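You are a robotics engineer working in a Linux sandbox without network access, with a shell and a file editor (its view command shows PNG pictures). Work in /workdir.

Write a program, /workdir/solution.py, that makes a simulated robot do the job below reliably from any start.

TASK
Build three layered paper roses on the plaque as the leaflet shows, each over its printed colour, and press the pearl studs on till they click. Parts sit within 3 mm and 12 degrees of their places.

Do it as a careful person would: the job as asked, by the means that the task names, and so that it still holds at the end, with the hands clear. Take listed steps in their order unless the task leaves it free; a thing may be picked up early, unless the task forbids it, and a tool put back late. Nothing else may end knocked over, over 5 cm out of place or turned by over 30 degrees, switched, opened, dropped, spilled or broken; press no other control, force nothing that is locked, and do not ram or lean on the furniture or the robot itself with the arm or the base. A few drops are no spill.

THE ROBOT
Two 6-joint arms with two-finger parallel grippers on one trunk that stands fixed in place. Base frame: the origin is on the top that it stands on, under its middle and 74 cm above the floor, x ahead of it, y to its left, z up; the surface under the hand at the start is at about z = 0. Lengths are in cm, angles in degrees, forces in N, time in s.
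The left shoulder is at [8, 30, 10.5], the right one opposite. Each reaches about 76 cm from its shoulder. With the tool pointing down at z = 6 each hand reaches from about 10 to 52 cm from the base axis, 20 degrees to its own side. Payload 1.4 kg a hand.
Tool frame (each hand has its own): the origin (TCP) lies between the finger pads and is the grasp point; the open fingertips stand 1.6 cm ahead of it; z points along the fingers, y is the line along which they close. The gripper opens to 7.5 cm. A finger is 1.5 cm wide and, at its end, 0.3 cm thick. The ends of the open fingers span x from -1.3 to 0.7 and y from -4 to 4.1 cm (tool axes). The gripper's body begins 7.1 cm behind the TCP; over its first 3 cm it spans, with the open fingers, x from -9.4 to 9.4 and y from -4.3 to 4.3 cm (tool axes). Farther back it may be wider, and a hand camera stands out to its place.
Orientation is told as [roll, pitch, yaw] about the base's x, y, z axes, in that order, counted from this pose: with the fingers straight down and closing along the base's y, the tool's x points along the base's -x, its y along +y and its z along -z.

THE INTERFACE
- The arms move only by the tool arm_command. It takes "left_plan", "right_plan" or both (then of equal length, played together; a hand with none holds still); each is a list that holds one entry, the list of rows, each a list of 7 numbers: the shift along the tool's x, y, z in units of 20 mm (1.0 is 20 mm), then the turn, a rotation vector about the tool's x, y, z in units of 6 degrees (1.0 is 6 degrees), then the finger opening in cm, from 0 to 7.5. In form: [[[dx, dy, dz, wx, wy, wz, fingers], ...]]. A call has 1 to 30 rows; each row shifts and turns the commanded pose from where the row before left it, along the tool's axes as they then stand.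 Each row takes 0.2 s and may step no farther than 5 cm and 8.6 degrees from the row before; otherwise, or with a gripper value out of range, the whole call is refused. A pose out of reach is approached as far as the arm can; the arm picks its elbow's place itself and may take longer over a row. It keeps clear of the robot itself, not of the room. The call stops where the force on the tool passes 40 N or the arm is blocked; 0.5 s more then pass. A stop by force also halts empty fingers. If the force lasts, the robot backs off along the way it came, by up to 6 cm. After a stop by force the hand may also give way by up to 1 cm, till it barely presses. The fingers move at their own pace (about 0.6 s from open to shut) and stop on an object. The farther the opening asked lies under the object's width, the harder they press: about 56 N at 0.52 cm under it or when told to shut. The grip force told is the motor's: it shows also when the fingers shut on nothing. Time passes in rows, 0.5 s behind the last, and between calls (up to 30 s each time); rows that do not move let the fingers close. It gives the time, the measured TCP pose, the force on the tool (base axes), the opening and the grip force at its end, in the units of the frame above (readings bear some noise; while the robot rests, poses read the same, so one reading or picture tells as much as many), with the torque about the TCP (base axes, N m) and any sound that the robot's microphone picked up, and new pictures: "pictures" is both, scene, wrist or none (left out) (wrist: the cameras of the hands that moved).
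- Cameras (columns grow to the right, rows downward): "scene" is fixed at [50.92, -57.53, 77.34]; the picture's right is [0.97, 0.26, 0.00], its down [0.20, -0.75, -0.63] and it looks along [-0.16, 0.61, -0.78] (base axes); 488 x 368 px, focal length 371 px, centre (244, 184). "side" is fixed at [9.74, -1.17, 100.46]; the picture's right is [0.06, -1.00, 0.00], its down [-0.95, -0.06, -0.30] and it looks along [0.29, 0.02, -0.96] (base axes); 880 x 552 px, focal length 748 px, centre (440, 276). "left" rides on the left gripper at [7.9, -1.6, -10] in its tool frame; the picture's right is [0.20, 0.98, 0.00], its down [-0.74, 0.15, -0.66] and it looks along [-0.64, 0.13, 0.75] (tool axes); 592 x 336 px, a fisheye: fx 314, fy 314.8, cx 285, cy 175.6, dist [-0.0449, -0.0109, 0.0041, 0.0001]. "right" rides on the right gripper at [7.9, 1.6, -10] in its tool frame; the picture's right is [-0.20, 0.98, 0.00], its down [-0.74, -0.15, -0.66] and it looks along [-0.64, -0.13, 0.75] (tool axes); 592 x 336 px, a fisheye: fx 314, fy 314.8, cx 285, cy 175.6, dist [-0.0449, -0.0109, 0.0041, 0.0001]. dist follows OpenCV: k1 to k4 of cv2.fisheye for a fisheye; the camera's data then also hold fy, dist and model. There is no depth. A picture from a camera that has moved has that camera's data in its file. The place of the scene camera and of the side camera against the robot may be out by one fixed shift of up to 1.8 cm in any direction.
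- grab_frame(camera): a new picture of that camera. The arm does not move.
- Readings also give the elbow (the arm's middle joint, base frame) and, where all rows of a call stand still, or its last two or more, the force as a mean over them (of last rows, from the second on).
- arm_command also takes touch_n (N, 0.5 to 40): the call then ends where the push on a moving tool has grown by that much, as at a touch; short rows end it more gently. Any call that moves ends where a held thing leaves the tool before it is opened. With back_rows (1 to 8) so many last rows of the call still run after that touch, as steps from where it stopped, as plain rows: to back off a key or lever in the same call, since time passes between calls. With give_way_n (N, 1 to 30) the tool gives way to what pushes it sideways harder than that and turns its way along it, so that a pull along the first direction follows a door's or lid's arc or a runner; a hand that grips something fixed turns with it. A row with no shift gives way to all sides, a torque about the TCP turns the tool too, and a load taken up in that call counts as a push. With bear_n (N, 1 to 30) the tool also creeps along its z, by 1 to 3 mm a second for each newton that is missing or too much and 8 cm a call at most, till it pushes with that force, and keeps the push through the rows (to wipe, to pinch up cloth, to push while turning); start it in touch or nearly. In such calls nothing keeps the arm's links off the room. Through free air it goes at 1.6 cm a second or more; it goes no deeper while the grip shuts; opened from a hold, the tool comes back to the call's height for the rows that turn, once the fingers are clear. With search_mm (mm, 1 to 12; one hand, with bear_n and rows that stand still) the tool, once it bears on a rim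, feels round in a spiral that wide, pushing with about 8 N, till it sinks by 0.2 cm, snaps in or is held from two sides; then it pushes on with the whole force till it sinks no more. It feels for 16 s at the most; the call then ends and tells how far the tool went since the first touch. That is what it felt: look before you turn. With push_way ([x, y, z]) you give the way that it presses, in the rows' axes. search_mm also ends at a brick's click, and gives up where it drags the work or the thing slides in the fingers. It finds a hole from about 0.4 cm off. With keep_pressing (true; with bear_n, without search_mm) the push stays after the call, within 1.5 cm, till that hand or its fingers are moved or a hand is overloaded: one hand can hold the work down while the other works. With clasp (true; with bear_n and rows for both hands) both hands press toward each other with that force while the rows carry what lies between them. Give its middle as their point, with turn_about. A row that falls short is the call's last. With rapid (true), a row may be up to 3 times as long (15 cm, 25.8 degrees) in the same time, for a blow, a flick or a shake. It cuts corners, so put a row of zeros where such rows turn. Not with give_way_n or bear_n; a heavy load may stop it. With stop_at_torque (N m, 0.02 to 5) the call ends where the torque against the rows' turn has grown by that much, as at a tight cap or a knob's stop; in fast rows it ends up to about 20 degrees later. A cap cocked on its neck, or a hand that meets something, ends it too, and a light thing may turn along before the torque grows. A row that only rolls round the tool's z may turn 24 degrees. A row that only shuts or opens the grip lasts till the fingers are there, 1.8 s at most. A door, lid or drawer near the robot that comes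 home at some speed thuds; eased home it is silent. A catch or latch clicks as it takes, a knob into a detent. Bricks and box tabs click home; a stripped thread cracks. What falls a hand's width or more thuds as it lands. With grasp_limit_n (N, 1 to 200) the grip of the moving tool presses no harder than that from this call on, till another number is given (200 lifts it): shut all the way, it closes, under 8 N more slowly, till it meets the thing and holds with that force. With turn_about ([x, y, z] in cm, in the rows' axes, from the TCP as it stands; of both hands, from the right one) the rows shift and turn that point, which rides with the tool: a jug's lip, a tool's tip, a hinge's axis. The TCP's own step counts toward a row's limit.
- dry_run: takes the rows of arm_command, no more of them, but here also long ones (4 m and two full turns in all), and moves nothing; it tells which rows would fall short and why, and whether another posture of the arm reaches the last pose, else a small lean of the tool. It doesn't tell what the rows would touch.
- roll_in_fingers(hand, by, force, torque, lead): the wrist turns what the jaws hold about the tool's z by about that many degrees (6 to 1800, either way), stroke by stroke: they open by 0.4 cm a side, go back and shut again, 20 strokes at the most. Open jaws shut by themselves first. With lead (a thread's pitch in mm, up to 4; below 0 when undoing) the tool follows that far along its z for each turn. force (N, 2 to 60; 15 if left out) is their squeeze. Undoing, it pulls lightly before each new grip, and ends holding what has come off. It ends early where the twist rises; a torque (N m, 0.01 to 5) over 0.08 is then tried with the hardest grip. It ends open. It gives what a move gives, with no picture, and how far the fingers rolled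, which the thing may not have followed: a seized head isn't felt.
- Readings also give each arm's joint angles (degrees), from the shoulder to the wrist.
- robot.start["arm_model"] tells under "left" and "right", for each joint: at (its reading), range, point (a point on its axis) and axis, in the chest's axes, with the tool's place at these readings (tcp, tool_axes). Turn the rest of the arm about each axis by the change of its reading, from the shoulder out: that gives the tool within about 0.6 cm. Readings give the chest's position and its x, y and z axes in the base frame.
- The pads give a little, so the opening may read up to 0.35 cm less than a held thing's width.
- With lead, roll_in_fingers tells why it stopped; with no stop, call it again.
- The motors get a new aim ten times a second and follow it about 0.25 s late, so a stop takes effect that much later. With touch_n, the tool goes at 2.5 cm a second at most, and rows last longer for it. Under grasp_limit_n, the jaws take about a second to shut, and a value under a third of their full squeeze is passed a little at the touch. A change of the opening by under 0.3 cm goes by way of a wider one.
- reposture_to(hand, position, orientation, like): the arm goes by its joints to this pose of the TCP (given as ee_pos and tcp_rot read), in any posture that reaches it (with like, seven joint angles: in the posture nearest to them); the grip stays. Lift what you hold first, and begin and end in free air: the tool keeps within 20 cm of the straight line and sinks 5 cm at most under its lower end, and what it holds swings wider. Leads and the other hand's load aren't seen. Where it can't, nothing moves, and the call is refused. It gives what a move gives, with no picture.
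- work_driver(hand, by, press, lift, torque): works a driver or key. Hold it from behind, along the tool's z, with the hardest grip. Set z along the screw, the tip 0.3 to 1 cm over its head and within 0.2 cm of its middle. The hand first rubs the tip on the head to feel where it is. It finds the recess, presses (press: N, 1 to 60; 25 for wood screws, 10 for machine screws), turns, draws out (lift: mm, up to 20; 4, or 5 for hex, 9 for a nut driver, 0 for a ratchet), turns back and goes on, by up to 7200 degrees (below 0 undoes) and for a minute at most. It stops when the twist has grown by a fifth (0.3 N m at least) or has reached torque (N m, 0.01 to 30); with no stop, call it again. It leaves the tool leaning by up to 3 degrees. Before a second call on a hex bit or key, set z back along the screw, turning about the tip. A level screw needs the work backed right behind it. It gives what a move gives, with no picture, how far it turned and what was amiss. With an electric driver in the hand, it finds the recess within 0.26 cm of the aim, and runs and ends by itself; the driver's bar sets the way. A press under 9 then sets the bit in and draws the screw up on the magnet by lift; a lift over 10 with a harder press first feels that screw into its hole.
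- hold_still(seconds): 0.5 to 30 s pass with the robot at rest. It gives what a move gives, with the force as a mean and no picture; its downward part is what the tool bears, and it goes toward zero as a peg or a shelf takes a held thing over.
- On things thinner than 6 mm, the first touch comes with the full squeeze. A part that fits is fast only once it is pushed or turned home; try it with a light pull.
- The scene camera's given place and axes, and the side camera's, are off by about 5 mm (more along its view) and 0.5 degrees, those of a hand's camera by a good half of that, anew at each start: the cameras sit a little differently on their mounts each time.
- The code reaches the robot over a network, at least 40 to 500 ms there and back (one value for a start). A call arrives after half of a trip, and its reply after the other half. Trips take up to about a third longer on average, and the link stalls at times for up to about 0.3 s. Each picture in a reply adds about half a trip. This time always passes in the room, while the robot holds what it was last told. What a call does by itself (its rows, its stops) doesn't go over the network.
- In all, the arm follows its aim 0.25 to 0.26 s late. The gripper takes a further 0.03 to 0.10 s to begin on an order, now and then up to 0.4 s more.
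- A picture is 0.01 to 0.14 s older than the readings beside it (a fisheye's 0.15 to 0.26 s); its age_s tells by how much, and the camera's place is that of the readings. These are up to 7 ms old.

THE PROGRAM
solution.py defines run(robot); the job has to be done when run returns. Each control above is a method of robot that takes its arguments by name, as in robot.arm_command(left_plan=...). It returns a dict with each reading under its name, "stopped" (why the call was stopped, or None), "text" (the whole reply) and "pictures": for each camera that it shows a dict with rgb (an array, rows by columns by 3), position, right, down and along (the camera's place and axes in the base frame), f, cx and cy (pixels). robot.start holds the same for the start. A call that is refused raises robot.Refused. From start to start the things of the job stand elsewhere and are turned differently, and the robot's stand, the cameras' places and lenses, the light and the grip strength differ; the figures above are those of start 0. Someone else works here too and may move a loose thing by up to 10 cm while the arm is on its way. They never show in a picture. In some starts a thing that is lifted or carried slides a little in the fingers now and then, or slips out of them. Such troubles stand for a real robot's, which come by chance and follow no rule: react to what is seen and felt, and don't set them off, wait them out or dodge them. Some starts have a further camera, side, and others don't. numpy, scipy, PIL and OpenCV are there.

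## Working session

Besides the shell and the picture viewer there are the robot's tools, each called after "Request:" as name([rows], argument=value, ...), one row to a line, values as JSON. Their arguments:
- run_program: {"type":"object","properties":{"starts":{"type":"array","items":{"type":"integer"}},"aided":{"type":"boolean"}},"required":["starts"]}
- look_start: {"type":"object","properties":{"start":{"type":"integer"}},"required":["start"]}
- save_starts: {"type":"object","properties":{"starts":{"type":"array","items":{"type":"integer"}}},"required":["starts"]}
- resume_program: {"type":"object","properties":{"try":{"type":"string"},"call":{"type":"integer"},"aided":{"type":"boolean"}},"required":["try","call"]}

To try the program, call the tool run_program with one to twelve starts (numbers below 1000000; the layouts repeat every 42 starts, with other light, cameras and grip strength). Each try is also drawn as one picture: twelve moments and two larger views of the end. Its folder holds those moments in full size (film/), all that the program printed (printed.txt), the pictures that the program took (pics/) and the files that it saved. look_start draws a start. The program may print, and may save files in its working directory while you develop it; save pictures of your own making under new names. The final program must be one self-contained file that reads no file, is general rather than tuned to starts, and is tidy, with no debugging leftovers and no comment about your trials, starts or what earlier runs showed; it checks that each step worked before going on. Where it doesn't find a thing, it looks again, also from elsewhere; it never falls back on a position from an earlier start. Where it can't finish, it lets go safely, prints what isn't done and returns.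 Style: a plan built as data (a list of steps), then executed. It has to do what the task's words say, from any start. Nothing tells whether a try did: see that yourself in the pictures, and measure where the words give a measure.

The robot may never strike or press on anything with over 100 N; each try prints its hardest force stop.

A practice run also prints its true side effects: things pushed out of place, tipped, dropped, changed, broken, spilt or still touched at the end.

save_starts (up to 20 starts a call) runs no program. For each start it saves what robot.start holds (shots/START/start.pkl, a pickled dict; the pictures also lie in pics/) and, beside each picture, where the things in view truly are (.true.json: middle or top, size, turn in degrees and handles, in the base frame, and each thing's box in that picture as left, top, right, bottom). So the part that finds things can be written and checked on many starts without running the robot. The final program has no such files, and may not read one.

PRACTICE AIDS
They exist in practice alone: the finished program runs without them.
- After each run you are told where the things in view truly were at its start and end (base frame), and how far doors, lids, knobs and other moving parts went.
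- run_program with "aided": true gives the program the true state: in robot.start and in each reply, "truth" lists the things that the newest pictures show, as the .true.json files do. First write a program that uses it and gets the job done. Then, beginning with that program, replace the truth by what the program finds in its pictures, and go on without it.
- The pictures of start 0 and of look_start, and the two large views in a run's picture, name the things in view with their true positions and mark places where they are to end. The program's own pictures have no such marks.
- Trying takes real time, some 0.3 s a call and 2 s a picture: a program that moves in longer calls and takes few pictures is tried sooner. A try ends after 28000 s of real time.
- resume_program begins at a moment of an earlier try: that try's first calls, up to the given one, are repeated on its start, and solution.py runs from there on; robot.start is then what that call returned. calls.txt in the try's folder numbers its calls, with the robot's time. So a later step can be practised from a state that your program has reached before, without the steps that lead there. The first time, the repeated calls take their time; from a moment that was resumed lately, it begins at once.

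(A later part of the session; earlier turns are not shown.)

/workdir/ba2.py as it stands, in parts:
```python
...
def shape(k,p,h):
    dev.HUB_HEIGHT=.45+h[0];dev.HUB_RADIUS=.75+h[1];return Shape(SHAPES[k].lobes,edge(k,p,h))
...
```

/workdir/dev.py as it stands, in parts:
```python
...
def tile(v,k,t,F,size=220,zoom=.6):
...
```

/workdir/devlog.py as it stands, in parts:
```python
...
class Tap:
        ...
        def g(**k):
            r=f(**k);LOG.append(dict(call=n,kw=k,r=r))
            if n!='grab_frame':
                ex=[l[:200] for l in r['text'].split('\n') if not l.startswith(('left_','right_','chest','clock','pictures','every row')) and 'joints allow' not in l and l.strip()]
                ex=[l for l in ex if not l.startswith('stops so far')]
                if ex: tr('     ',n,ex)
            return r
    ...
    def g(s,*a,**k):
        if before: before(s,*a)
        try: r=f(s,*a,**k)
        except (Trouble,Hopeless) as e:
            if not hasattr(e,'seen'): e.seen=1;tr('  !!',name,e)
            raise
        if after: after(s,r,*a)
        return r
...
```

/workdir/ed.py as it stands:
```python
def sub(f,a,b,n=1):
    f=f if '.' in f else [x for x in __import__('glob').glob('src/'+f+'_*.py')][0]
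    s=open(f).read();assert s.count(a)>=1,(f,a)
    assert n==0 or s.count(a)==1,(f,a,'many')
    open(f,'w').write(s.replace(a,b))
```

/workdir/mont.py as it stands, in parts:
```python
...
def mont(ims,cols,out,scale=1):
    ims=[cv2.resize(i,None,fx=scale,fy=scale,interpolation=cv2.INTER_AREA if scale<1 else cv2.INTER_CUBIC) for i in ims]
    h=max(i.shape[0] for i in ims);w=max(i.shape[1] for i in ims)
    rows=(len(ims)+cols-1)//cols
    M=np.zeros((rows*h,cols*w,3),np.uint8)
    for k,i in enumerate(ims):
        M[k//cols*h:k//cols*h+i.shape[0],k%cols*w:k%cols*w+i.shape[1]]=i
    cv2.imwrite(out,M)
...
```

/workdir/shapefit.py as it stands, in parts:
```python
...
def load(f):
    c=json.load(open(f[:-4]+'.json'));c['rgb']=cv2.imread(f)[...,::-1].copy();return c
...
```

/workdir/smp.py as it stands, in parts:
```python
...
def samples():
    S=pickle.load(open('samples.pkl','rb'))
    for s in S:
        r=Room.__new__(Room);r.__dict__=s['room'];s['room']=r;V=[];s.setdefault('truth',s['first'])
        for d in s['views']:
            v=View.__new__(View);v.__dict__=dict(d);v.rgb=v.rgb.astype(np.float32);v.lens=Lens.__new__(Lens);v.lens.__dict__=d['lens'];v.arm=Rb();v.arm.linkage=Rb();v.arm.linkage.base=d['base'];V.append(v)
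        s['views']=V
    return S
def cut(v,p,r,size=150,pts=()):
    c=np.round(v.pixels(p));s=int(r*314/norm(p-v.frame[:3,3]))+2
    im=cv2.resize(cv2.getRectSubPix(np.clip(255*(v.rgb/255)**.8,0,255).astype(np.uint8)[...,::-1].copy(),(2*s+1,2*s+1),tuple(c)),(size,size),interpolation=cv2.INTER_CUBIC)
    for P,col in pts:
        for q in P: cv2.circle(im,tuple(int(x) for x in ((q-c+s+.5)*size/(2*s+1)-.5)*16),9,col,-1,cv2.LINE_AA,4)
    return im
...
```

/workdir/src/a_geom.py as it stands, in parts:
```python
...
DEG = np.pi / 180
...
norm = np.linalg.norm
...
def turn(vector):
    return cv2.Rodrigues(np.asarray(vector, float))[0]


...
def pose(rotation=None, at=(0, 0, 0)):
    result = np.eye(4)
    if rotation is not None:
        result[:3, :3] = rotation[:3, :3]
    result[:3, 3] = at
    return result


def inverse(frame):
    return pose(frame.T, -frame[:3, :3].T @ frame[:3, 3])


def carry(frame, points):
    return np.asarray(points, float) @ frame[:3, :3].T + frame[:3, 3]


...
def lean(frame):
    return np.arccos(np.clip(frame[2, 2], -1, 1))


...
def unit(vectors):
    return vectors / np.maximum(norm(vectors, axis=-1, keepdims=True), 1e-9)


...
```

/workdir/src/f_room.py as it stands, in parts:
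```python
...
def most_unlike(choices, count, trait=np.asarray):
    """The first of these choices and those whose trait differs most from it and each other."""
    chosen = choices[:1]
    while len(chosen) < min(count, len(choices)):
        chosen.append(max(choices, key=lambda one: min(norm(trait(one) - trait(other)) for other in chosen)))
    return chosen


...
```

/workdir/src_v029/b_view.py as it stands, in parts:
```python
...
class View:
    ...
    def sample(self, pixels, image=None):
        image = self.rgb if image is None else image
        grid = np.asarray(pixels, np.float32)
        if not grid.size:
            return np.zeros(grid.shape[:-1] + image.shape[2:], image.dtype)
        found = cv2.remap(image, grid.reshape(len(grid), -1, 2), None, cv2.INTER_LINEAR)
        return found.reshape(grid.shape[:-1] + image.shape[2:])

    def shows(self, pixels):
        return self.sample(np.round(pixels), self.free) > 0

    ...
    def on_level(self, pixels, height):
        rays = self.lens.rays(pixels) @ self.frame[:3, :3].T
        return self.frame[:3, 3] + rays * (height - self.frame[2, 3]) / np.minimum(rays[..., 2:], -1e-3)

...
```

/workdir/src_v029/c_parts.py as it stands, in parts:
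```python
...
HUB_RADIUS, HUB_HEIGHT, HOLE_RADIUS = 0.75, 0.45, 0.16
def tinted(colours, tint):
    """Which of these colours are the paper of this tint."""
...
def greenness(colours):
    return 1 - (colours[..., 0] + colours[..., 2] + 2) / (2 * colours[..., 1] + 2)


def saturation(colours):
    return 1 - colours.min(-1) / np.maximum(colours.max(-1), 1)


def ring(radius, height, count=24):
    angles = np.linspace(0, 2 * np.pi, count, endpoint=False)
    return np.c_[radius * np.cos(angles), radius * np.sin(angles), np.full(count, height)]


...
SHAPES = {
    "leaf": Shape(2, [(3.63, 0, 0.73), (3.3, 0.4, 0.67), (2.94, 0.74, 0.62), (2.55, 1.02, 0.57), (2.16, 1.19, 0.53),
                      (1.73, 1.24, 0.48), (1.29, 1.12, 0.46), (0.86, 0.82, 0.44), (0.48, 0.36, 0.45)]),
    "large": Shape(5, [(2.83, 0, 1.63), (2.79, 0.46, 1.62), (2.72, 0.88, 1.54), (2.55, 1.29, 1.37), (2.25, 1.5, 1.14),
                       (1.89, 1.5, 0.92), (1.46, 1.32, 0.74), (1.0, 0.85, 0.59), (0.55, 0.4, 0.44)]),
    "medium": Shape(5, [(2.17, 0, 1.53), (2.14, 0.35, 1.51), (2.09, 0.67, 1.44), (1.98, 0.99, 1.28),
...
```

View /workdir/tmp/m.png

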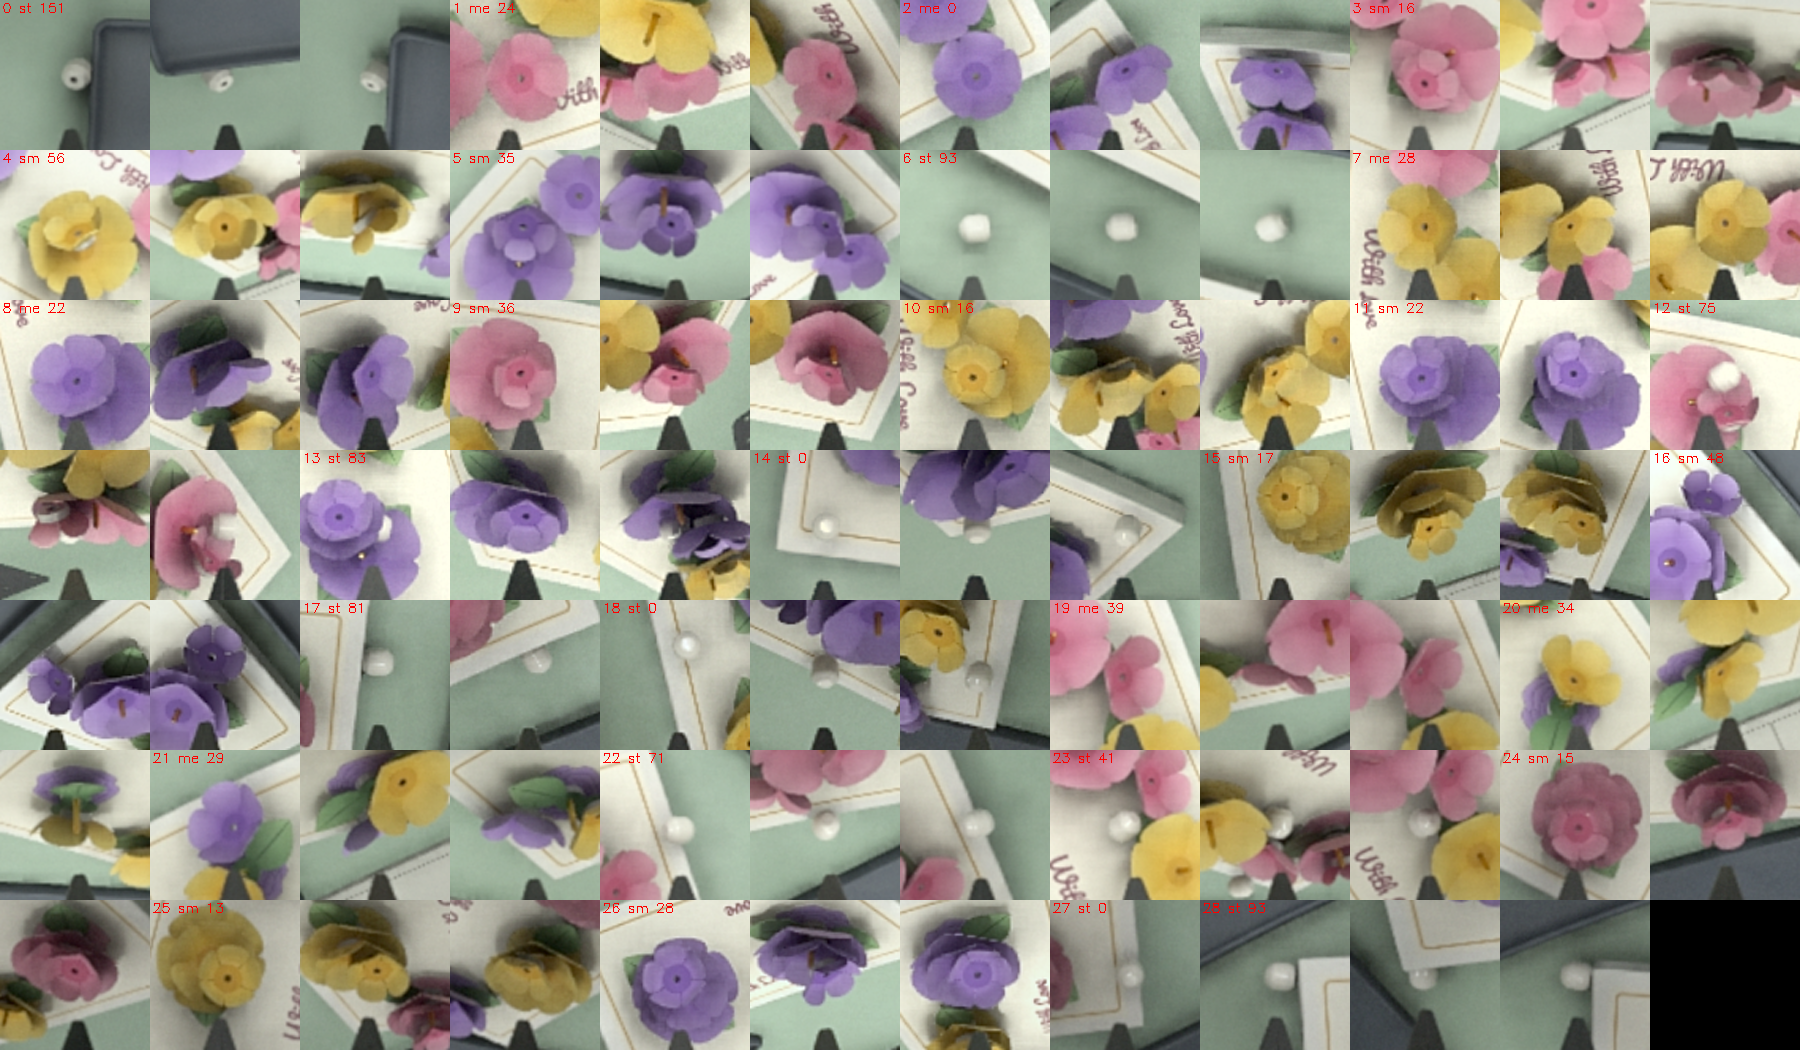

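```bash
cd /workdir && cat t46.py; ls -d runs/*/log.pkl | wc -l; for r in 01 02 03; do python t46.py $r 2>&1 | cut -c1-170; done
```

```text
from dev import *
np.set_printoptions(precision=2,suppress=True,linewidth=220,floatmode='fixed',sign=' ')
N={}
for d in sorted(glob.glob('runs/*')):
    if not os.path.exists(d+'/trace.txt') or not os.path.exists(d+'/log.pkl') or d[5:8]<sys.argv[1]: continue
    txt=open(d+'/trace.txt').read()
    if 'MOUNT' not in txt: continue
    N[d[5:]]=(txt.count('=> '),txt.count('left the tool'))
    if 'left the tool' not in txt: continue
    LOG,s=pickle.load(open(d+'/log.pkl','rb'));t0=None;H=[]
    for i,l in enumerate(LOG):
        r=l['r']
        if l['call']=='arm_command' and l['kw'].get('grasp_limit_n',200)<100: t0=r['clock'];H=[]
        if 'held' in l: H.append(l['held']);arm=l['arm']
        if 'left the tool' in (r.get('stopped') or '') and H:
            k,t,h=H[-1];p=np.array(r[arm+'_ee_pos']);T=None
            for m in LOG[i+2:i+8]:
                C=[x for x in m['r'].get('truth',[]) if kt(x['name'])==(k,t) and norm(np.array(x['centre'][:2])-p[:2])<14]
                if C: T=min(C,key=lambda x:norm(x['centre']-p))
            print(d[5:],i+1,k,t,'t %.0f'%r['clock'],'dt %.1f'%(r['clock']-t0),r['stopped'][11:18],'of',len(l['kw'][arm+'_plan'][0]),'held',H[0][2][:3,3],len(H),'z %.1f'%p[2],'w',r[arm+'_grip_width'],T and (T['centre'],T['tilt']))
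print(' '.join('%s:%d/%d'%(k.replace('start',''),v[1],v[0]) for k,v in N.items()))
62
020_start20 479 small pink t 729 dt 18.2 row 12  of 16 held [ 0.23 -0.01  2.30] 3 z 10.9 w 2.18 ([28.9, -8.5, 2.5], 33)
020_start20 693 small yellow t 1140 dt 47.1 row 4 ( of 4 held [-0.29 -0.02  1.91] 7 z 7.4 w 1.95 ([33.7, -9.1, 3.9], 17)
020_start36 385 medium yellow t 447 dt 33.9 row 3 ( of 3 held [ 0.38  0.03  2.20] 8 z 5.2 w 3.29 ([28.6, 3.4, 2.7], 42)
023_start3 524 small pink t 714 dt 6.1 row 13  of 17 held [ 0.00 -0.02  2.28] 2 z 9.0 w 1.97 ([39.6, -13.9, 2.5], 44)
023_start3 1320 small yellow t 1721 dt 9.1 row 8 ( of 8 held [ 0.44  0.02  2.49] 3 z 8.0 w 2.28 ([37.9, -5.8, 4.3], 26)
023_start3 1628 small purple t 2284 dt 2.8 row 7 ( of 7 held [-0.36 -0.03  1.61] 1 z 8.1 w 1.94 ([45.7, -7.2, 0.6], 180)
026_start19 505 medium purple t 703 dt 11.9 row 6 ( of 6 held [ 0.87 -0.04  1.95] 3 z 4.7 w 2.41 ([27.6, -1.6, 1.2], 0)
026_start20 195 leaf green t 338 dt 8.3 row 12  of 17 held [ 0.55  0.00  2.00] 2 z 10.4 w 0.0 ([31.9, -1.2, 2.0], 0)
026_start20 656 small pink t 1019 dt 13.7 row 6 ( of 11 held [-0.11  0.08  2.25] 2 z 11.4 w 2.05 ([32.6, -2.1, 2.2], 0)
029_start1 507 large purple t 847 dt 2.3 row 7 ( of 8 held [ 0.03 -0.02  2.49] 1 z 6.6 w 4.83 ([34.0, 2.8, 0.8], 0)
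029_start36 774 small yellow t 1008 dt 1.4 row 4 ( of 7 held [-0.11 -0.05  2.41] 1 z 4.8 w 2.04 ([19.9, -12.5, 1.0], 0)
029_start36 972 small yellow t 1246 dt 171.2 row 5 ( of 5 held [-0.03  0.00  2.29] 21 z 7.1 w 1.97 ([30.4, 6.9, 4.7], 9)
029_start36 2903 stud pearl t 4163 dt 4.8 row 6 ( of 7 held [-0.00  0.02  2.49] 2 z 9.1 w 0.0 ([21.1, 3.3, 2.3], 0)
029_start9 668 medium yellow t 1123 dt 9.3 row 14  of 14 held [-0.09  0.02  2.34] 2 z 9.2 w 3.43 ([37.8, 10.1, 1.1], 42)
032_start36 374 large purple t 458 dt 5.3 row 6 ( of 22 held [-1.20  0.01  1.95] 2 z 10.4 w 4.78 ([24.1, 37.0, 1.2], 0)
032_start36 610 small purple t 778 dt 7.0 row 16  of 16 held [ 0.03  0.03  2.44] 2 z 9.9 w 2.04 ([34.4, -0.6, 2.5], 39)
019_0:0/9 019_21:0/15 019_4:0/10 020_1:0/10 020_15:0/8 020_20:4/11 020_3:0/12 020_33:0/0 020_36:2/3 020_6:0/15 020_9:0/0 023_1:1/12 023_12:0/17 023_19:0/8 023_20:0/5 023_
020_start20 479 small pink t 729 dt 18.2 row 12  of 16 held [ 0.23 -0.01  2.30] 3 z 10.9 w 2.18 ([28.9, -8.5, 2.5], 33)
020_start20 693 small yellow t 1140 dt 47.1 row 4 ( of 4 held [-0.29 -0.02  1.91] 7 z 7.4 w 1.95 ([33.7, -9.1, 3.9], 17)
020_start36 385 medium yellow t 447 dt 33.9 row 3 ( of 3 held [ 0.38  0.03  2.20] 8 z 5.2 w 3.29 ([28.6, 3.4, 2.7], 42)
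023_start3 524 small pink t 714 dt 6.1 row 13  of 17 held [ 0.00 -0.02  2.28] 2 z 9.0 w 1.97 ([39.6, -13.9, 2.5], 44)
023_start3 1320 small yellow t 1721 dt 9.1 row 8 ( of 8 held [ 0.44  0.02  2.49] 3 z 8.0 w 2.28 ([37.9, -5.8, 4.3], 26)
023_start3 1628 small purple t 2284 dt 2.8 row 7 ( of 7 held [-0.36 -0.03  1.61] 1 z 8.1 w 1.94 ([45.7, -7.2, 0.6], 180)
026_start19 505 medium purple t 703 dt 11.9 row 6 ( of 6 held [ 0.87 -0.04  1.95] 3 z 4.7 w 2.41 ([27.6, -1.6, 1.2], 0)
026_start20 195 leaf green t 338 dt 8.3 row 12  of 17 held [ 0.55  0.00  2.00] 2 z 10.4 w 0.0 ([31.9, -1.2, 2.0], 0)
026_start20 656 small pink t 1019 dt 13.7 row 6 ( of 11 held [-0.11  0.08  2.25] 2 z 11.4 w 2.05 ([32.6, -2.1, 2.2], 0)
029_start1 507 large purple t 847 dt 2.3 row 7 ( of 8 held [ 0.03 -0.02  2.49] 1 z 6.6 w 4.83 ([34.0, 2.8, 0.8], 0)
029_start36 774 small yellow t 1008 dt 1.4 row 4 ( of 7 held [-0.11 -0.05  2.41] 1 z 4.8 w 2.04 ([19.9, -12.5, 1.0], 0)
029_start36 972 small yellow t 1246 dt 171.2 row 5 ( of 5 held [-0.03  0.00  2.29] 21 z 7.1 w 1.97 ([30.4, 6.9, 4.7], 9)
029_start36 2903 stud pearl t 4163 dt 4.8 row 6 ( of 7 held [-0.00  0.02  2.49] 2 z 9.1 w 0.0 ([21.1, 3.3, 2.3], 0)
029_start9 668 medium yellow t 1123 dt 9.3 row 14  of 14 held [-0.09  0.02  2.34] 2 z 9.2 w 3.43 ([37.8, 10.1, 1.1], 42)
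032_start36 374 large purple t 458 dt 5.3 row 6 ( of 22 held [-1.20  0.01  1.95] 2 z 10.4 w 4.78 ([24.1, 37.0, 1.2], 0)
032_start36 610 small purple t 778 dt 7.0 row 16  of 16 held [ 0.03  0.03  2.44] 2 z 9.9 w 2.04 ([34.4, -0.6, 2.5], 39)
020_1:0/10 020_15:0/8 020_20:4/11 020_3:0/12 020_33:0/0 020_36:2/3 020_6:0/15 020_9:0/0 023_1:1/12 023_12:0/17 023_19:0/8 023_20:0/5 023_3:3/9 023_36:0/9 026_10:0/17 026_
032_start36 374 large purple t 458 dt 5.3 row 6 ( of 22 held [-1.20  0.01  1.95] 2 z 10.4 w 4.78 ([24.1, 37.0, 1.2], 0)
032_start36 610 small purple t 778 dt 7.0 row 16  of 16 held [ 0.03  0.03  2.44] 2 z 9.9 w 2.04 ([34.4, -0.6, 2.5], 39)
030_1:0/0 030_18:0/0 030_30:0/0 030_36:0/0 030_9:0/0 031_30:0/6 032_1:0/6 032_18:0/9 032_36:2/5 032_9:0/9
```

```bash
cd /workdir && cat > src/gg_fallen.py <<'E'


# ---------------------------------------------------------------- finding parts that have fallen

def jostled(frames, steps):
    """Each of these frames nudged by each of these steps."""
    moves = np.tile(np.eye(4), (len(steps), 1, 1))
    moves[:, :3, :3], moves[:, :3, 3] = Rotation.from_rotvec(steps[:, 3:]).as_matrix(), steps[:, :3]
    return frames[:, None] @ moves


def all_attitudes(shape):
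    """Poses that turn a shape every way, about ten degrees apart."""
    angles = [(2.4 * k, np.arccos(1 - k / 200), spin) for k in range(401)
              for spin in np.arange(0, shape.period - 0.01, 12 * DEG)]
    return np.array([pose(rotation) for rotation in Rotation.from_euler("ZYZ", angles).as_matrix()])


class Clues:
    """What a view shows of paper of one tint, in whatever way it lies: its colour, edges and holes."""

    def __init__(self, view, tint):
        self.view, blurred = view, cv2.GaussianBlur(view.rgb, (0, 0), 0.8)
        light = np.log(blurred + 10)
        down, right = np.gradient(light, axis=(0, 1))
        self.edges = np.dstack([(a * b).sum(2) for a, b in ((right, right), (right, 2 * down), (down, down))])
        around = [np.roll(light, np.round(step[:2]).astype(int), (0, 1)) for step in ring(4.5, 0, 12)]
        spots = np.sort([norm(light - other, axis=2) for other in around], axis=0)[1]
        self.paper = tinted(blurred, tint).astype(np.float32)
        self.pale = (saturation(blurred) < 0.3) * (1 - self.paper)
        self.holes = np.tanh(spots / 0.4) * view.free * (cv2.blur(self.paper, (41, 41)) > 0.15)
        self.holes *= np.maximum(*(cv2.blur(kind, (11, 11)) for kind in (self.paper, self.pale))) > 0.6

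    def hole_pixels(self, most=10):
        peaks = np.argwhere((self.holes == cv2.dilate(self.holes, np.ones((9, 9)))) & (self.holes > 0.25))
        return peaks[np.argsort(-self.holes[tuple(peaks.T)])[:most], ::-1]

    def support(self, shape, frames, blur=0.1):
        """How well the view bears out a part at each of these poses, from 0 to 1."""
        def pixels(points):
            return self.view.lens.pixels(points @ seen[:, :3, :3].swapaxes(1, 2) + seen[:, None, :3, 3])

        def mean(values, where, hidden):
            return np.where(self.view.shows(where), values, hidden).mean(1)

        seen = inverse(self.view.frame) @ frames
        facing = -(seen[:, :3, 2] * unit(seen[:, :3, 3])).sum(1)[:, None]
        ends = pixels(shape.rim.reshape(-1, 3)).reshape(len(frames), *shape.rim.shape[:2], 2)
        rim, sides = ((ends[:, :, 1:] + sign * ends[:, :, :-1]).reshape(len(frames), -1, 2) / 2 for sign in (1, -1))
        x, y = np.moveaxis(unit(sides), -1, 0)
        edges = self.view.sample(rim, cv2.GaussianBlur(self.edges, (0, 0), blur))
        across = (edges * np.dstack([y * y, -x * y, x * x])).sum(2).clip(0)
        outline = np.tanh(np.sqrt(across) / 0.05) * (across / (edges[..., 0] + edges[..., 2] + 1e-9)) ** 2
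        lobes = pixels((shape.rim[:, ::3].reshape(-1, 3) * 0.7 + shape.rim.mean(1).repeat(shape.rim[:, ::3].shape[1], 0) * 0.15) + Z * 0.05)
        hub = pixels(np.r_[[Z * 0], ring(0.5, 0, 6)] + Z * HUB_HEIGHT * (facing[..., None] > 0))
        face = np.where(facing > 0, self.view.sample(hub, self.paper), self.view.sample(hub, self.pale))
        hole = np.where(abs(facing) > 0.5, self.view.sample(hub[:, :1], self.holes) * face[:, 1:].mean(1)[:, None], 0.4)
        return (0.8 * mean(outline, rim, 0.35) + 0.2 * mean(hole, hub[:, :1], 0.4)) * mean(self.view.sample(lobes, self.paper), lobes, 0.85)

    def guesses(self, shape, pixel, count=6):
        """The likeliest poses of a part that has its hole at this pixel."""
        attitudes, found = all_attitudes(shape), []
        for height in np.arange(0.5, 4.6, 0.8):
            hole = self.view.on_level(pixel, height)
            facing = attitudes[:, :3, 2] @ unit(self.view.frame[:3, 3] - hole)
            frames = attitudes.copy()
            frames[:, :3, 3] = hole - frames[:, :3, 2] * HUB_HEIGHT * (facing[:, None] > 0)
            found.append(frames[abs(facing) > 0.5])
        frames = np.concatenate(found)
        return most_unlike(list(frames[np.argsort(-self.support(shape, frames, 0.8))[:5 * count]]), count)


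def best_pose(clues, shape, frames):
    """Improves these poses step by step; gives the support of the best one by all clues, and that pose."""
    chance = np.random.default_rng(0)
    for size in np.geomspace(1, 0.1, 14):
        steps = chance.normal(size=(80, 6)) * size * np.repeat([0.1, 0.07], 3) * chance.random((80, 1)) * 1.5
        tried = jostled(frames, np.r_[steps, np.zeros((1, 6))])
        support = np.mean([one.support(shape, tried.reshape(-1, 4, 4), size) for one in clues], 0).reshape(len(frames), -1)
        order = np.argsort(-support.max(1))[:max(4, len(frames) * 2 // 3)]
        frames = tried[order, support.argmax(1)[order]]
    return support.max(), frames[0]
E
python - <<'E'
from ed import sub
sub('c','''            pieces = [lobe @ turn(Z * 2 * np.pi * k / lobes) for k in range(lobes)] + [ring(HUB_RADIUS, HUB_HEIGHT)]
''','''            pieces = [lobe @ turn(Z * 2 * np.pi * k / lobes) for k in range(lobes)] + [ring(HUB_RADIUS, HUB_HEIGHT)]
            free = 8 if lobes == 2 else 4
            self.rim = ndimage.zoom(np.array(pieces[:-1])[:, np.arange(-free, free + 1)], (1, 2 - 1 / (2 * free + 1), 1), order=1)
''')
E
cat > t53.py <<'E'
from smp import *
np.set_printoptions(precision=2,floatmode='fixed',sign=' ')
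def mid(k,F):
    P=carry(F,np.r_[SHAPES[k].corners,ring(.75,0)]);return (P.min(0)+P.max(0))/2
T=[]
for i,s in enumerate(samples()):
    k=s['kind'];sh=SHAPES[k]
    if k=='stud': continue
    c=np.array(s['truth']['centre']);out=[];t=time.time()
    for j,v in enumerate(s['views']):
        C=Clues(v,s['tint']);H=[h for h in C.hole_pixels() if norm(v.on_level(h,c[2])-c)<4]
        if not H: out.append('none');T.append(cut(v,c,3.6));continue
        sc,F=best_pose([C],sh,np.concatenate([C.guesses(sh,h) for h in H]))
        e=carry(F,Z*sh.height/2)-c;out.append('%d|%.2f %3d xy%.1f z%+.1f'%(len(H),sc,lean(F)/DEG,norm(e[:2]),e[2]))
        im=cut(v,c,3.6,pts=[(v.pixels(carry(F,sh.rim.reshape(-1,3))),(255,0,0)),(np.array(H),(0,0,255))]);T.append(im)
        cv2.putText(im,'%d %.2f'%(i,sc),(2,12),0,.45,(0,0,255))
    T+=[T[-1]*0]*(-len(T)%4)
    print(i,k[:2],s['truth']['tilt'],' ; '.join(out),'%.0fs'%(time.time()-t))
mont(T,12,'tmp/m.png')
E
rm -f tmp/m.png; python t53.py
```

```text
1 me 24 4|0.76  21 xy0.1 z-0.8 ; 4|0.56  41 xy7.1 z-1.8 ; 9|0.81  27 xy0.7 z-0.3 ; 7|0.81  24 xy0.6 z-1.0 5s
2 me 0 7|0.83   2 xy0.1 z-0.8 ; 2|0.88   1 xy1.0 z-0.8 ; 6|0.82   1 xy1.4 z-0.8 ; 6|0.88   0 xy0.7 z-0.8 4s
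3 sm 16 6|0.84  15 xy0.3 z-0.4 ; 7|0.56  53 xy5.8 z-2.6 ; 4|0.52  59 xy7.5 z-1.8 ; 5|0.62  52 xy2.7 z-2.5 5s
4 sm 56 10|0.74  55 xy0.3 z-1.0 ; 2|0.90  54 xy0.7 z-0.2 ; 5|0.65  75 xy3.5 z-2.6 ; 5|0.81  58 xy0.5 z-0.3 4s
5 sm 35 9|0.87  38 xy0.2 z-0.0 ; 6|0.78  39 xy1.6 z-0.6 ; 8|0.79  37 xy0.7 z-0.7 ; 10|0.65  75 xy3.6 z+0.8 6s
7 me 28 5|0.85  25 xy0.2 z-1.3 ; 5|0.79  30 xy1.3 z-0.5 ; 6|0.88  30 xy1.2 z-1.2 ; 7|0.83  28 xy0.3 z-1.3 4s
8 me 22 6|0.87  23 xy0.1 z-0.4 ; 8|0.63  92 xy2.6 z-1.5 ; 9|0.79  21 xy1.2 z-1.2 ; 8|0.84  21 xy0.3 z-0.4 5s
9 sm 36 8|0.79  42 xy0.1 z+0.2 ; 9|0.87  31 xy1.4 z-0.7 ; 10|0.75  32 xy1.3 z-1.5 ; 10|0.88  39 xy1.1 z-0.6 7s
10 sm 16 4|0.90  20 xy0.2 z-0.4 ; 8|0.70  33 xy1.7 z+1.6 ; 8|0.77  14 xy0.4 z-0.4 ; 5|0.88  17 xy0.2 z-0.2 5s
11 sm 22 8|0.75  14 xy0.3 z-1.0 ; 8|0.74  20 xy0.2 z-0.8 3s
15 sm 17 5|0.89  18 xy1.5 z+0.5 ; 5|0.91  17 xy1.2 z-0.2 ; 9|0.84  24 xy2.8 z-1.9 ; 7|0.91  14 xy0.2 z-1.8 5s
16 sm 48 10|0.58  57 xy1.2 z+2.1 ; 9|0.68   7 xy2.0 z+2.1 ; 10|0.83  53 xy1.1 z-0.5 ; 9|0.59  86 xy3.1 z+1.8 6s
19 me 39 7|0.75  32 xy0.6 z-1.9 ; 5|0.53  79 xy4.4 z+1.1 ; 5|0.62 101 xy0.3 z+0.1 ; 7|0.55  43 xy5.1 z+2.1 4s
20 me 34 1|0.87  33 xy0.4 z-1.4 ; 3|0.51  62 xy4.4 z+0.9 ; 1|0.49 139 xy4.8 z-1.1 ; 2|0.59  36 xy2.8 z-2.3 2s
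21 me 29 8|0.83  29 xy0.1 z-1.0 ; none ; 6|0.28  87 xy0.7 z+2.0 ; 6|0.91  27 xy0.3 z-1.0 4s
24 sm 15 10|0.85  15 xy0.2 z-0.4 ; 7|0.66  42 xy2.4 z+0.6 ; 9|0.84  11 xy0.5 z-0.4 ; 10|0.82  14 xy0.1 z-0.2 7s
25 sm 13 10|0.90   8 xy0.2 z-0.6 ; 8|0.82  13 xy1.4 z-1.0 ; 8|0.65   9 xy1.0 z-1.8 ; 10|0.84   9 xy0.5 z+0.6 7s
26 sm 28 10|0.87  29 xy0.2 z+0.0 ; 6|0.78  30 xy1.5 z-0.5 ; 10|0.85  31 xy0.7 z-0.5 ; 10|0.93  23 xy0.2 z-0.5 8s
```

View /workdir/tmp/m.png

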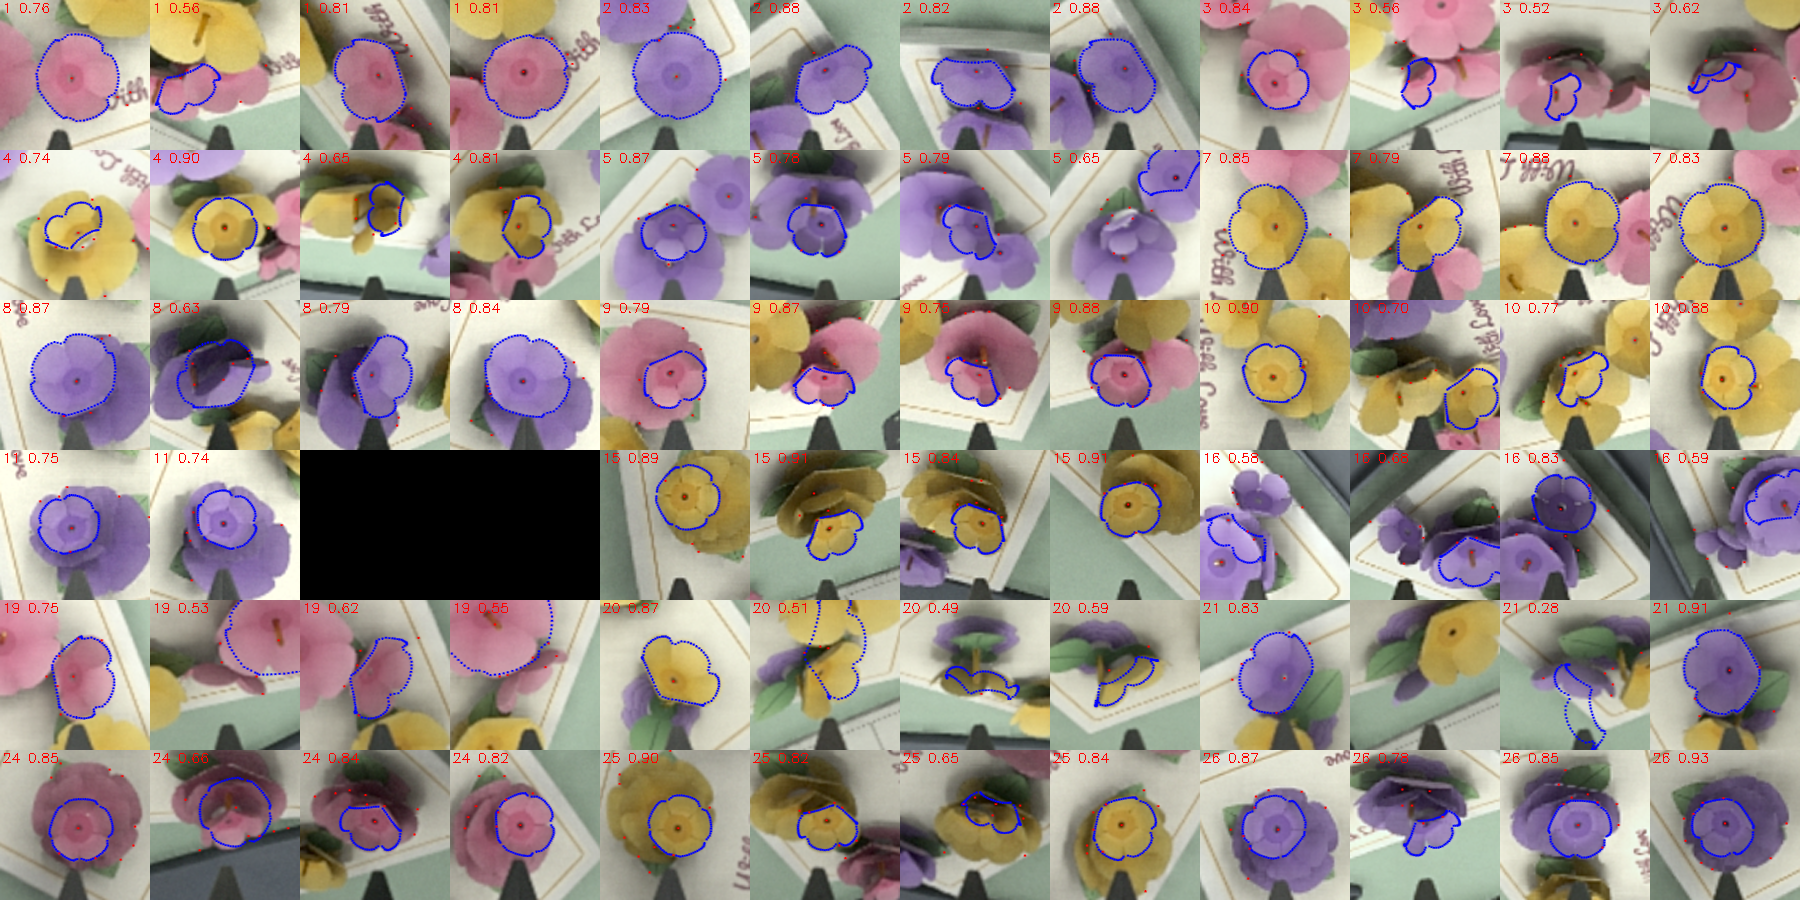

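```bash
cd /workdir && cat > t54.py <<'E'
from smp import *
np.set_printoptions(precision=2,floatmode='fixed',sign=' ')
T=[]
for i,s in enumerate(samples()):
    k=s['kind'];sh=SHAPES[k]
    if k=='stud': continue
    c=np.array(s['truth']['centre']);out=[];t=time.time();CC=[];G=[]
    LOG=pickle.load(open('runs/'+s['run']+'/log.pkl','rb'))[0] if i==0 or s['run']!=globals().get('lastrun') else LOG;lastrun=s['run'];t=time.time()
    x=[x for l in LOG[:s['n']] for x in l['r'].get('truth',[]) if 'plaque' in x['name']][-1];P=pose(turn(Z*x['yaw']*DEG),[*x['centre'][:2],1.6])
    V=[v for v in s['views'] if v.plaque is not None]
    for v in V:
        v.frame=P@inverse(v.plaque)@v.frame
        C=Clues(v,s['tint']);CC.append(C);H=[h for h in C.hole_pixels() if norm(v.on_level(h,c[2])-c)<6]
        if H: G.append(best_pose([C],sh,np.concatenate([C.guesses(sh,h) for h in H]))+(v,))
    fr=np.array([pose(at=unit(F[:3,3]-v.frame[:3,3])*d)@F for _,F,v in G for d in np.arange(-2,1.1,.3)])
    sc,F=best_pose(CC,sh,fr);e=carry(F,Z*sh.height/2)-c
    print(i,k[:2],s['truth']['tilt'],round(lean(F)/DEG),e,'low %.2f'%carry(F,np.r_[sh.corners,ring(.75,0)])[:,2].min(),'%.2f'%sc,np.array([C.support(sh,F[None])[0] for C in CC]),np.array([g[0] for g in G]),'%.0fs'%(time.time()-t))
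    T+=[cut(v,c,3.6,pts=[(v.pixels(carry(F,sh.rim.reshape(-1,3))),(255,0,0))]) for v in V]
    T+=[T[-1]*0]*(-len(T)%4)
mont(T,12,'tmp/m.png')
E
rm -f tmp/m.png; python t54.py
```

```text
1 me 24 22 [ 0.01  0.06  0.02] low 1.63 0.63 [ 0.73  0.40  0.75] [ 0.76  0.56  0.81] 5s
2 me 0 1 [ 0.08 -0.09 -0.05] low 1.57 0.83 [ 0.78  0.85  0.86] [ 0.83  0.88  0.88] 4s
3 sm 16 15 [ 0.09  0.05 -0.09] low 2.41 0.77 [ 0.83  0.71] [ 0.83  0.56] 3s
4 sm 56 57 [ 0.13 -0.04 -0.04] low 2.83 0.80 [ 0.72  0.88  0.81] [ 0.74  0.90  0.81] 4s
5 sm 35 38 [ 0.09 -0.08  0.03] low 2.78 0.75 [ 0.87  0.79  0.60] [ 0.87  0.80  0.67] 6s
7 me 28 30 [ 0.05  0.05 -0.01] low 1.76 0.80 [ 0.82  0.76  0.82  0.80] [ 0.85  0.79  0.88  0.83] 7s
8 me 22 24 [ 0.00 -0.01 -0.06] low 2.54 0.78 [ 0.87  0.69  0.76  0.83] [ 0.87  0.62  0.80  0.84] 9s
9 sm 36 33 [ 0.07  0.13 -0.05] low 2.72 0.78 [ 0.72  0.83  0.73  0.84] [ 0.78  0.87  0.74  0.88] 9s
10 sm 16 17 [ 0.05  0.02 -0.04] low 2.56 0.76 [ 0.63  0.76  0.88] [ 0.67  0.77  0.89] 5s
11 sm 22 21 [-0.05  0.03 -0.20] low 2.86 0.73 [ 0.72  0.73] [ 0.75  0.74] 5s
15 sm 17 17 [ 0.04  0.07 -0.15] low 3.14 0.89 [ 0.89  0.90] [ 0.89  0.91] 5s
16 sm 48 50 [-0.04  0.10 -0.11] low 1.52 0.68 [ 0.69  0.77  0.57] [ 0.68  0.83  0.59] 6s
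19 me 39 37 [-0.02 -0.01 -0.20] low 1.44 0.67 [ 0.68  0.64  0.63  0.71] [ 0.74  0.72  0.66  0.67] 7s
20 me 34 35 [-0.06  0.06  0.01] low 1.85 0.68 [ 0.85  0.74  0.52  0.63] [ 0.87  0.51  0.65  0.59] 3s
21 me 29 29 [-0.03  0.09 -0.11] low 1.46 0.62 [ 0.81  0.17  0.89] [ 0.83  0.14  0.91] 4s
24 sm 15 12 [ 0.06 -0.04 -0.03] low 3.41 0.81 [ 0.82  0.76  0.84] [ 0.85  0.67  0.84] 6s
25 sm 13 11 [ 0.06 -0.03 -0.10] low 3.25 0.75 [ 0.68  0.83] [ 0.65  0.84] 3s
26 sm 28 27 [ 0.01  0.05 -0.10] low 3.40 0.87 [ 0.86  0.84  0.92] [ 0.87  0.85  0.93] 6s
```

```bash
cd /workdir && cat > t55.py <<'E'
from smp import *
T=[]
for i,s in enumerate(samples()):
    if s['kind']!='stud' or i==13: continue
    for j,v in enumerate(s['views']):
        im=cut(v,np.array(s['truth']['centre']),1.6,130);T.append(im)
        d=v.frame[:3,3]-s['truth']['centre'];cv2.putText(im,'%d t%d e%d d%d'%(i,s['truth']['tilt'],np.arcsin(d[2]/norm(d))/DEG,norm(d)),(2,12),0,.4,(0,0,255))
    T+=[T[-1]*0]*(-len(T)%4)
mont(T,12,'tmp/m.png')
E
rm -f tmp/m.png; python t55.py
```

```text
(no output)
```

View /workdir/tmp/m.png

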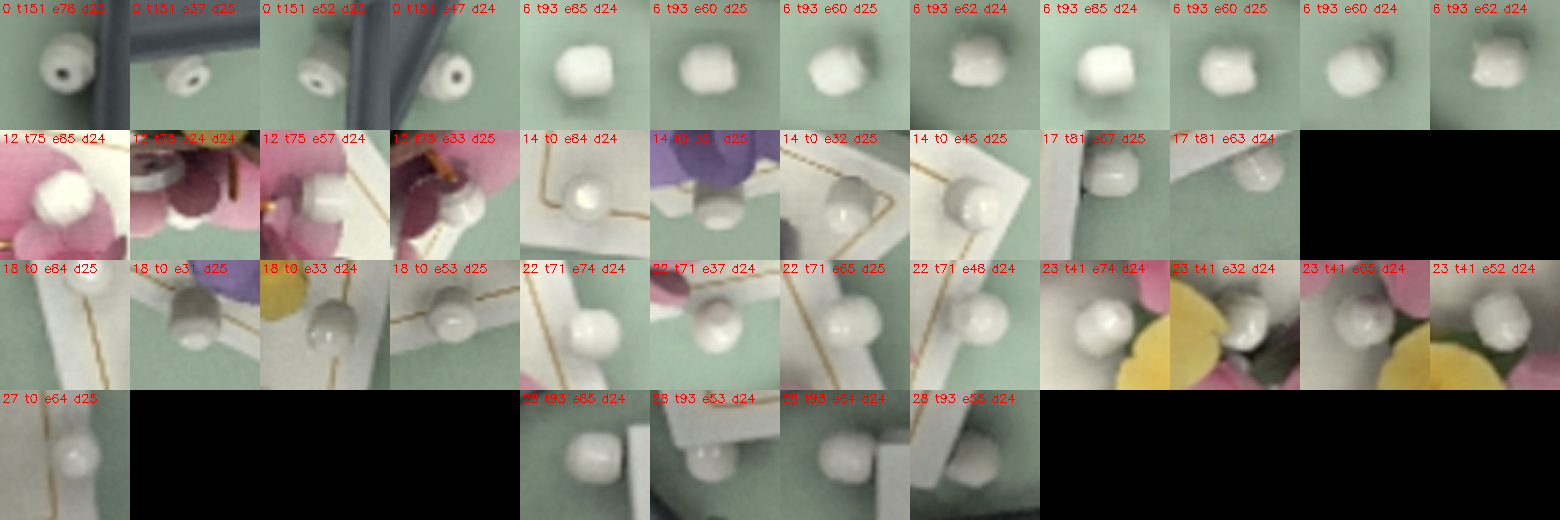

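```bash
cd /workdir && cat > t56.py <<'E'
from smp import *
S=samples();T=[]
for i,j in ((6,0),(6,4),(6,1),(28,0),(0,0),(0,3)):
    s=S[i];v=s['views'][j];c=np.array(s['truth']['centre']);d=unit(c-v.frame[:3,3]);a=unit(np.cross(v.frame[:3,1],d));b=np.cross(d,a)
    g=np.arange(-1.5,1.5,.01);W=c+g[None,:,None]*a+g[:,None,None]*b
    im=cv2.remap(v.rgb,v.pixels(W).astype(np.float32),None,cv2.INTER_CUBIC);gr=greenness(cv2.GaussianBlur(im,(0,0),3));m=(gr<.095).astype(np.uint8)
    im=np.ascontiguousarray(im.clip(0,255).astype(np.uint8)[...,::-1]);cv2.drawContours(im,cv2.findContours(m,0,1)[0],-1,(0,0,255))
    im[::20,::2]=(255,0,0);im[::2,::20]=(255,0,0);T.append(im)
mont(T,6,'tmp/m.png')
for s in S:
    if s['kind']=='stud': print(s['truth']['size'],s['truth']['centre'][2],s['truth']['tilt'],end='; ')
E
rm -f tmp/m.png; python t56.py
```

```text
[1.4, 1.4, 1.4] 0.8 151; [1.4, 1.4, 1.4] 0.7 93; [1.4, 1.4, 1.4] 3.3 75; [1.4, 1.4, 1.4] 3.2 83; [1.4, 1.4, 1.4] 2.3 0; [1.4, 1.4, 1.4] 0.7 81; [1.4, 1.4, 1.4] 2.3 0; [1.4, 1.4, 1.4] 2.3 71; [1.4, 1.4, 1.4] 2.5 41; [1.4, 1.4, 1.4] 2.3 0; [1.4, 1.4, 1.4] 0.7 93; 
```

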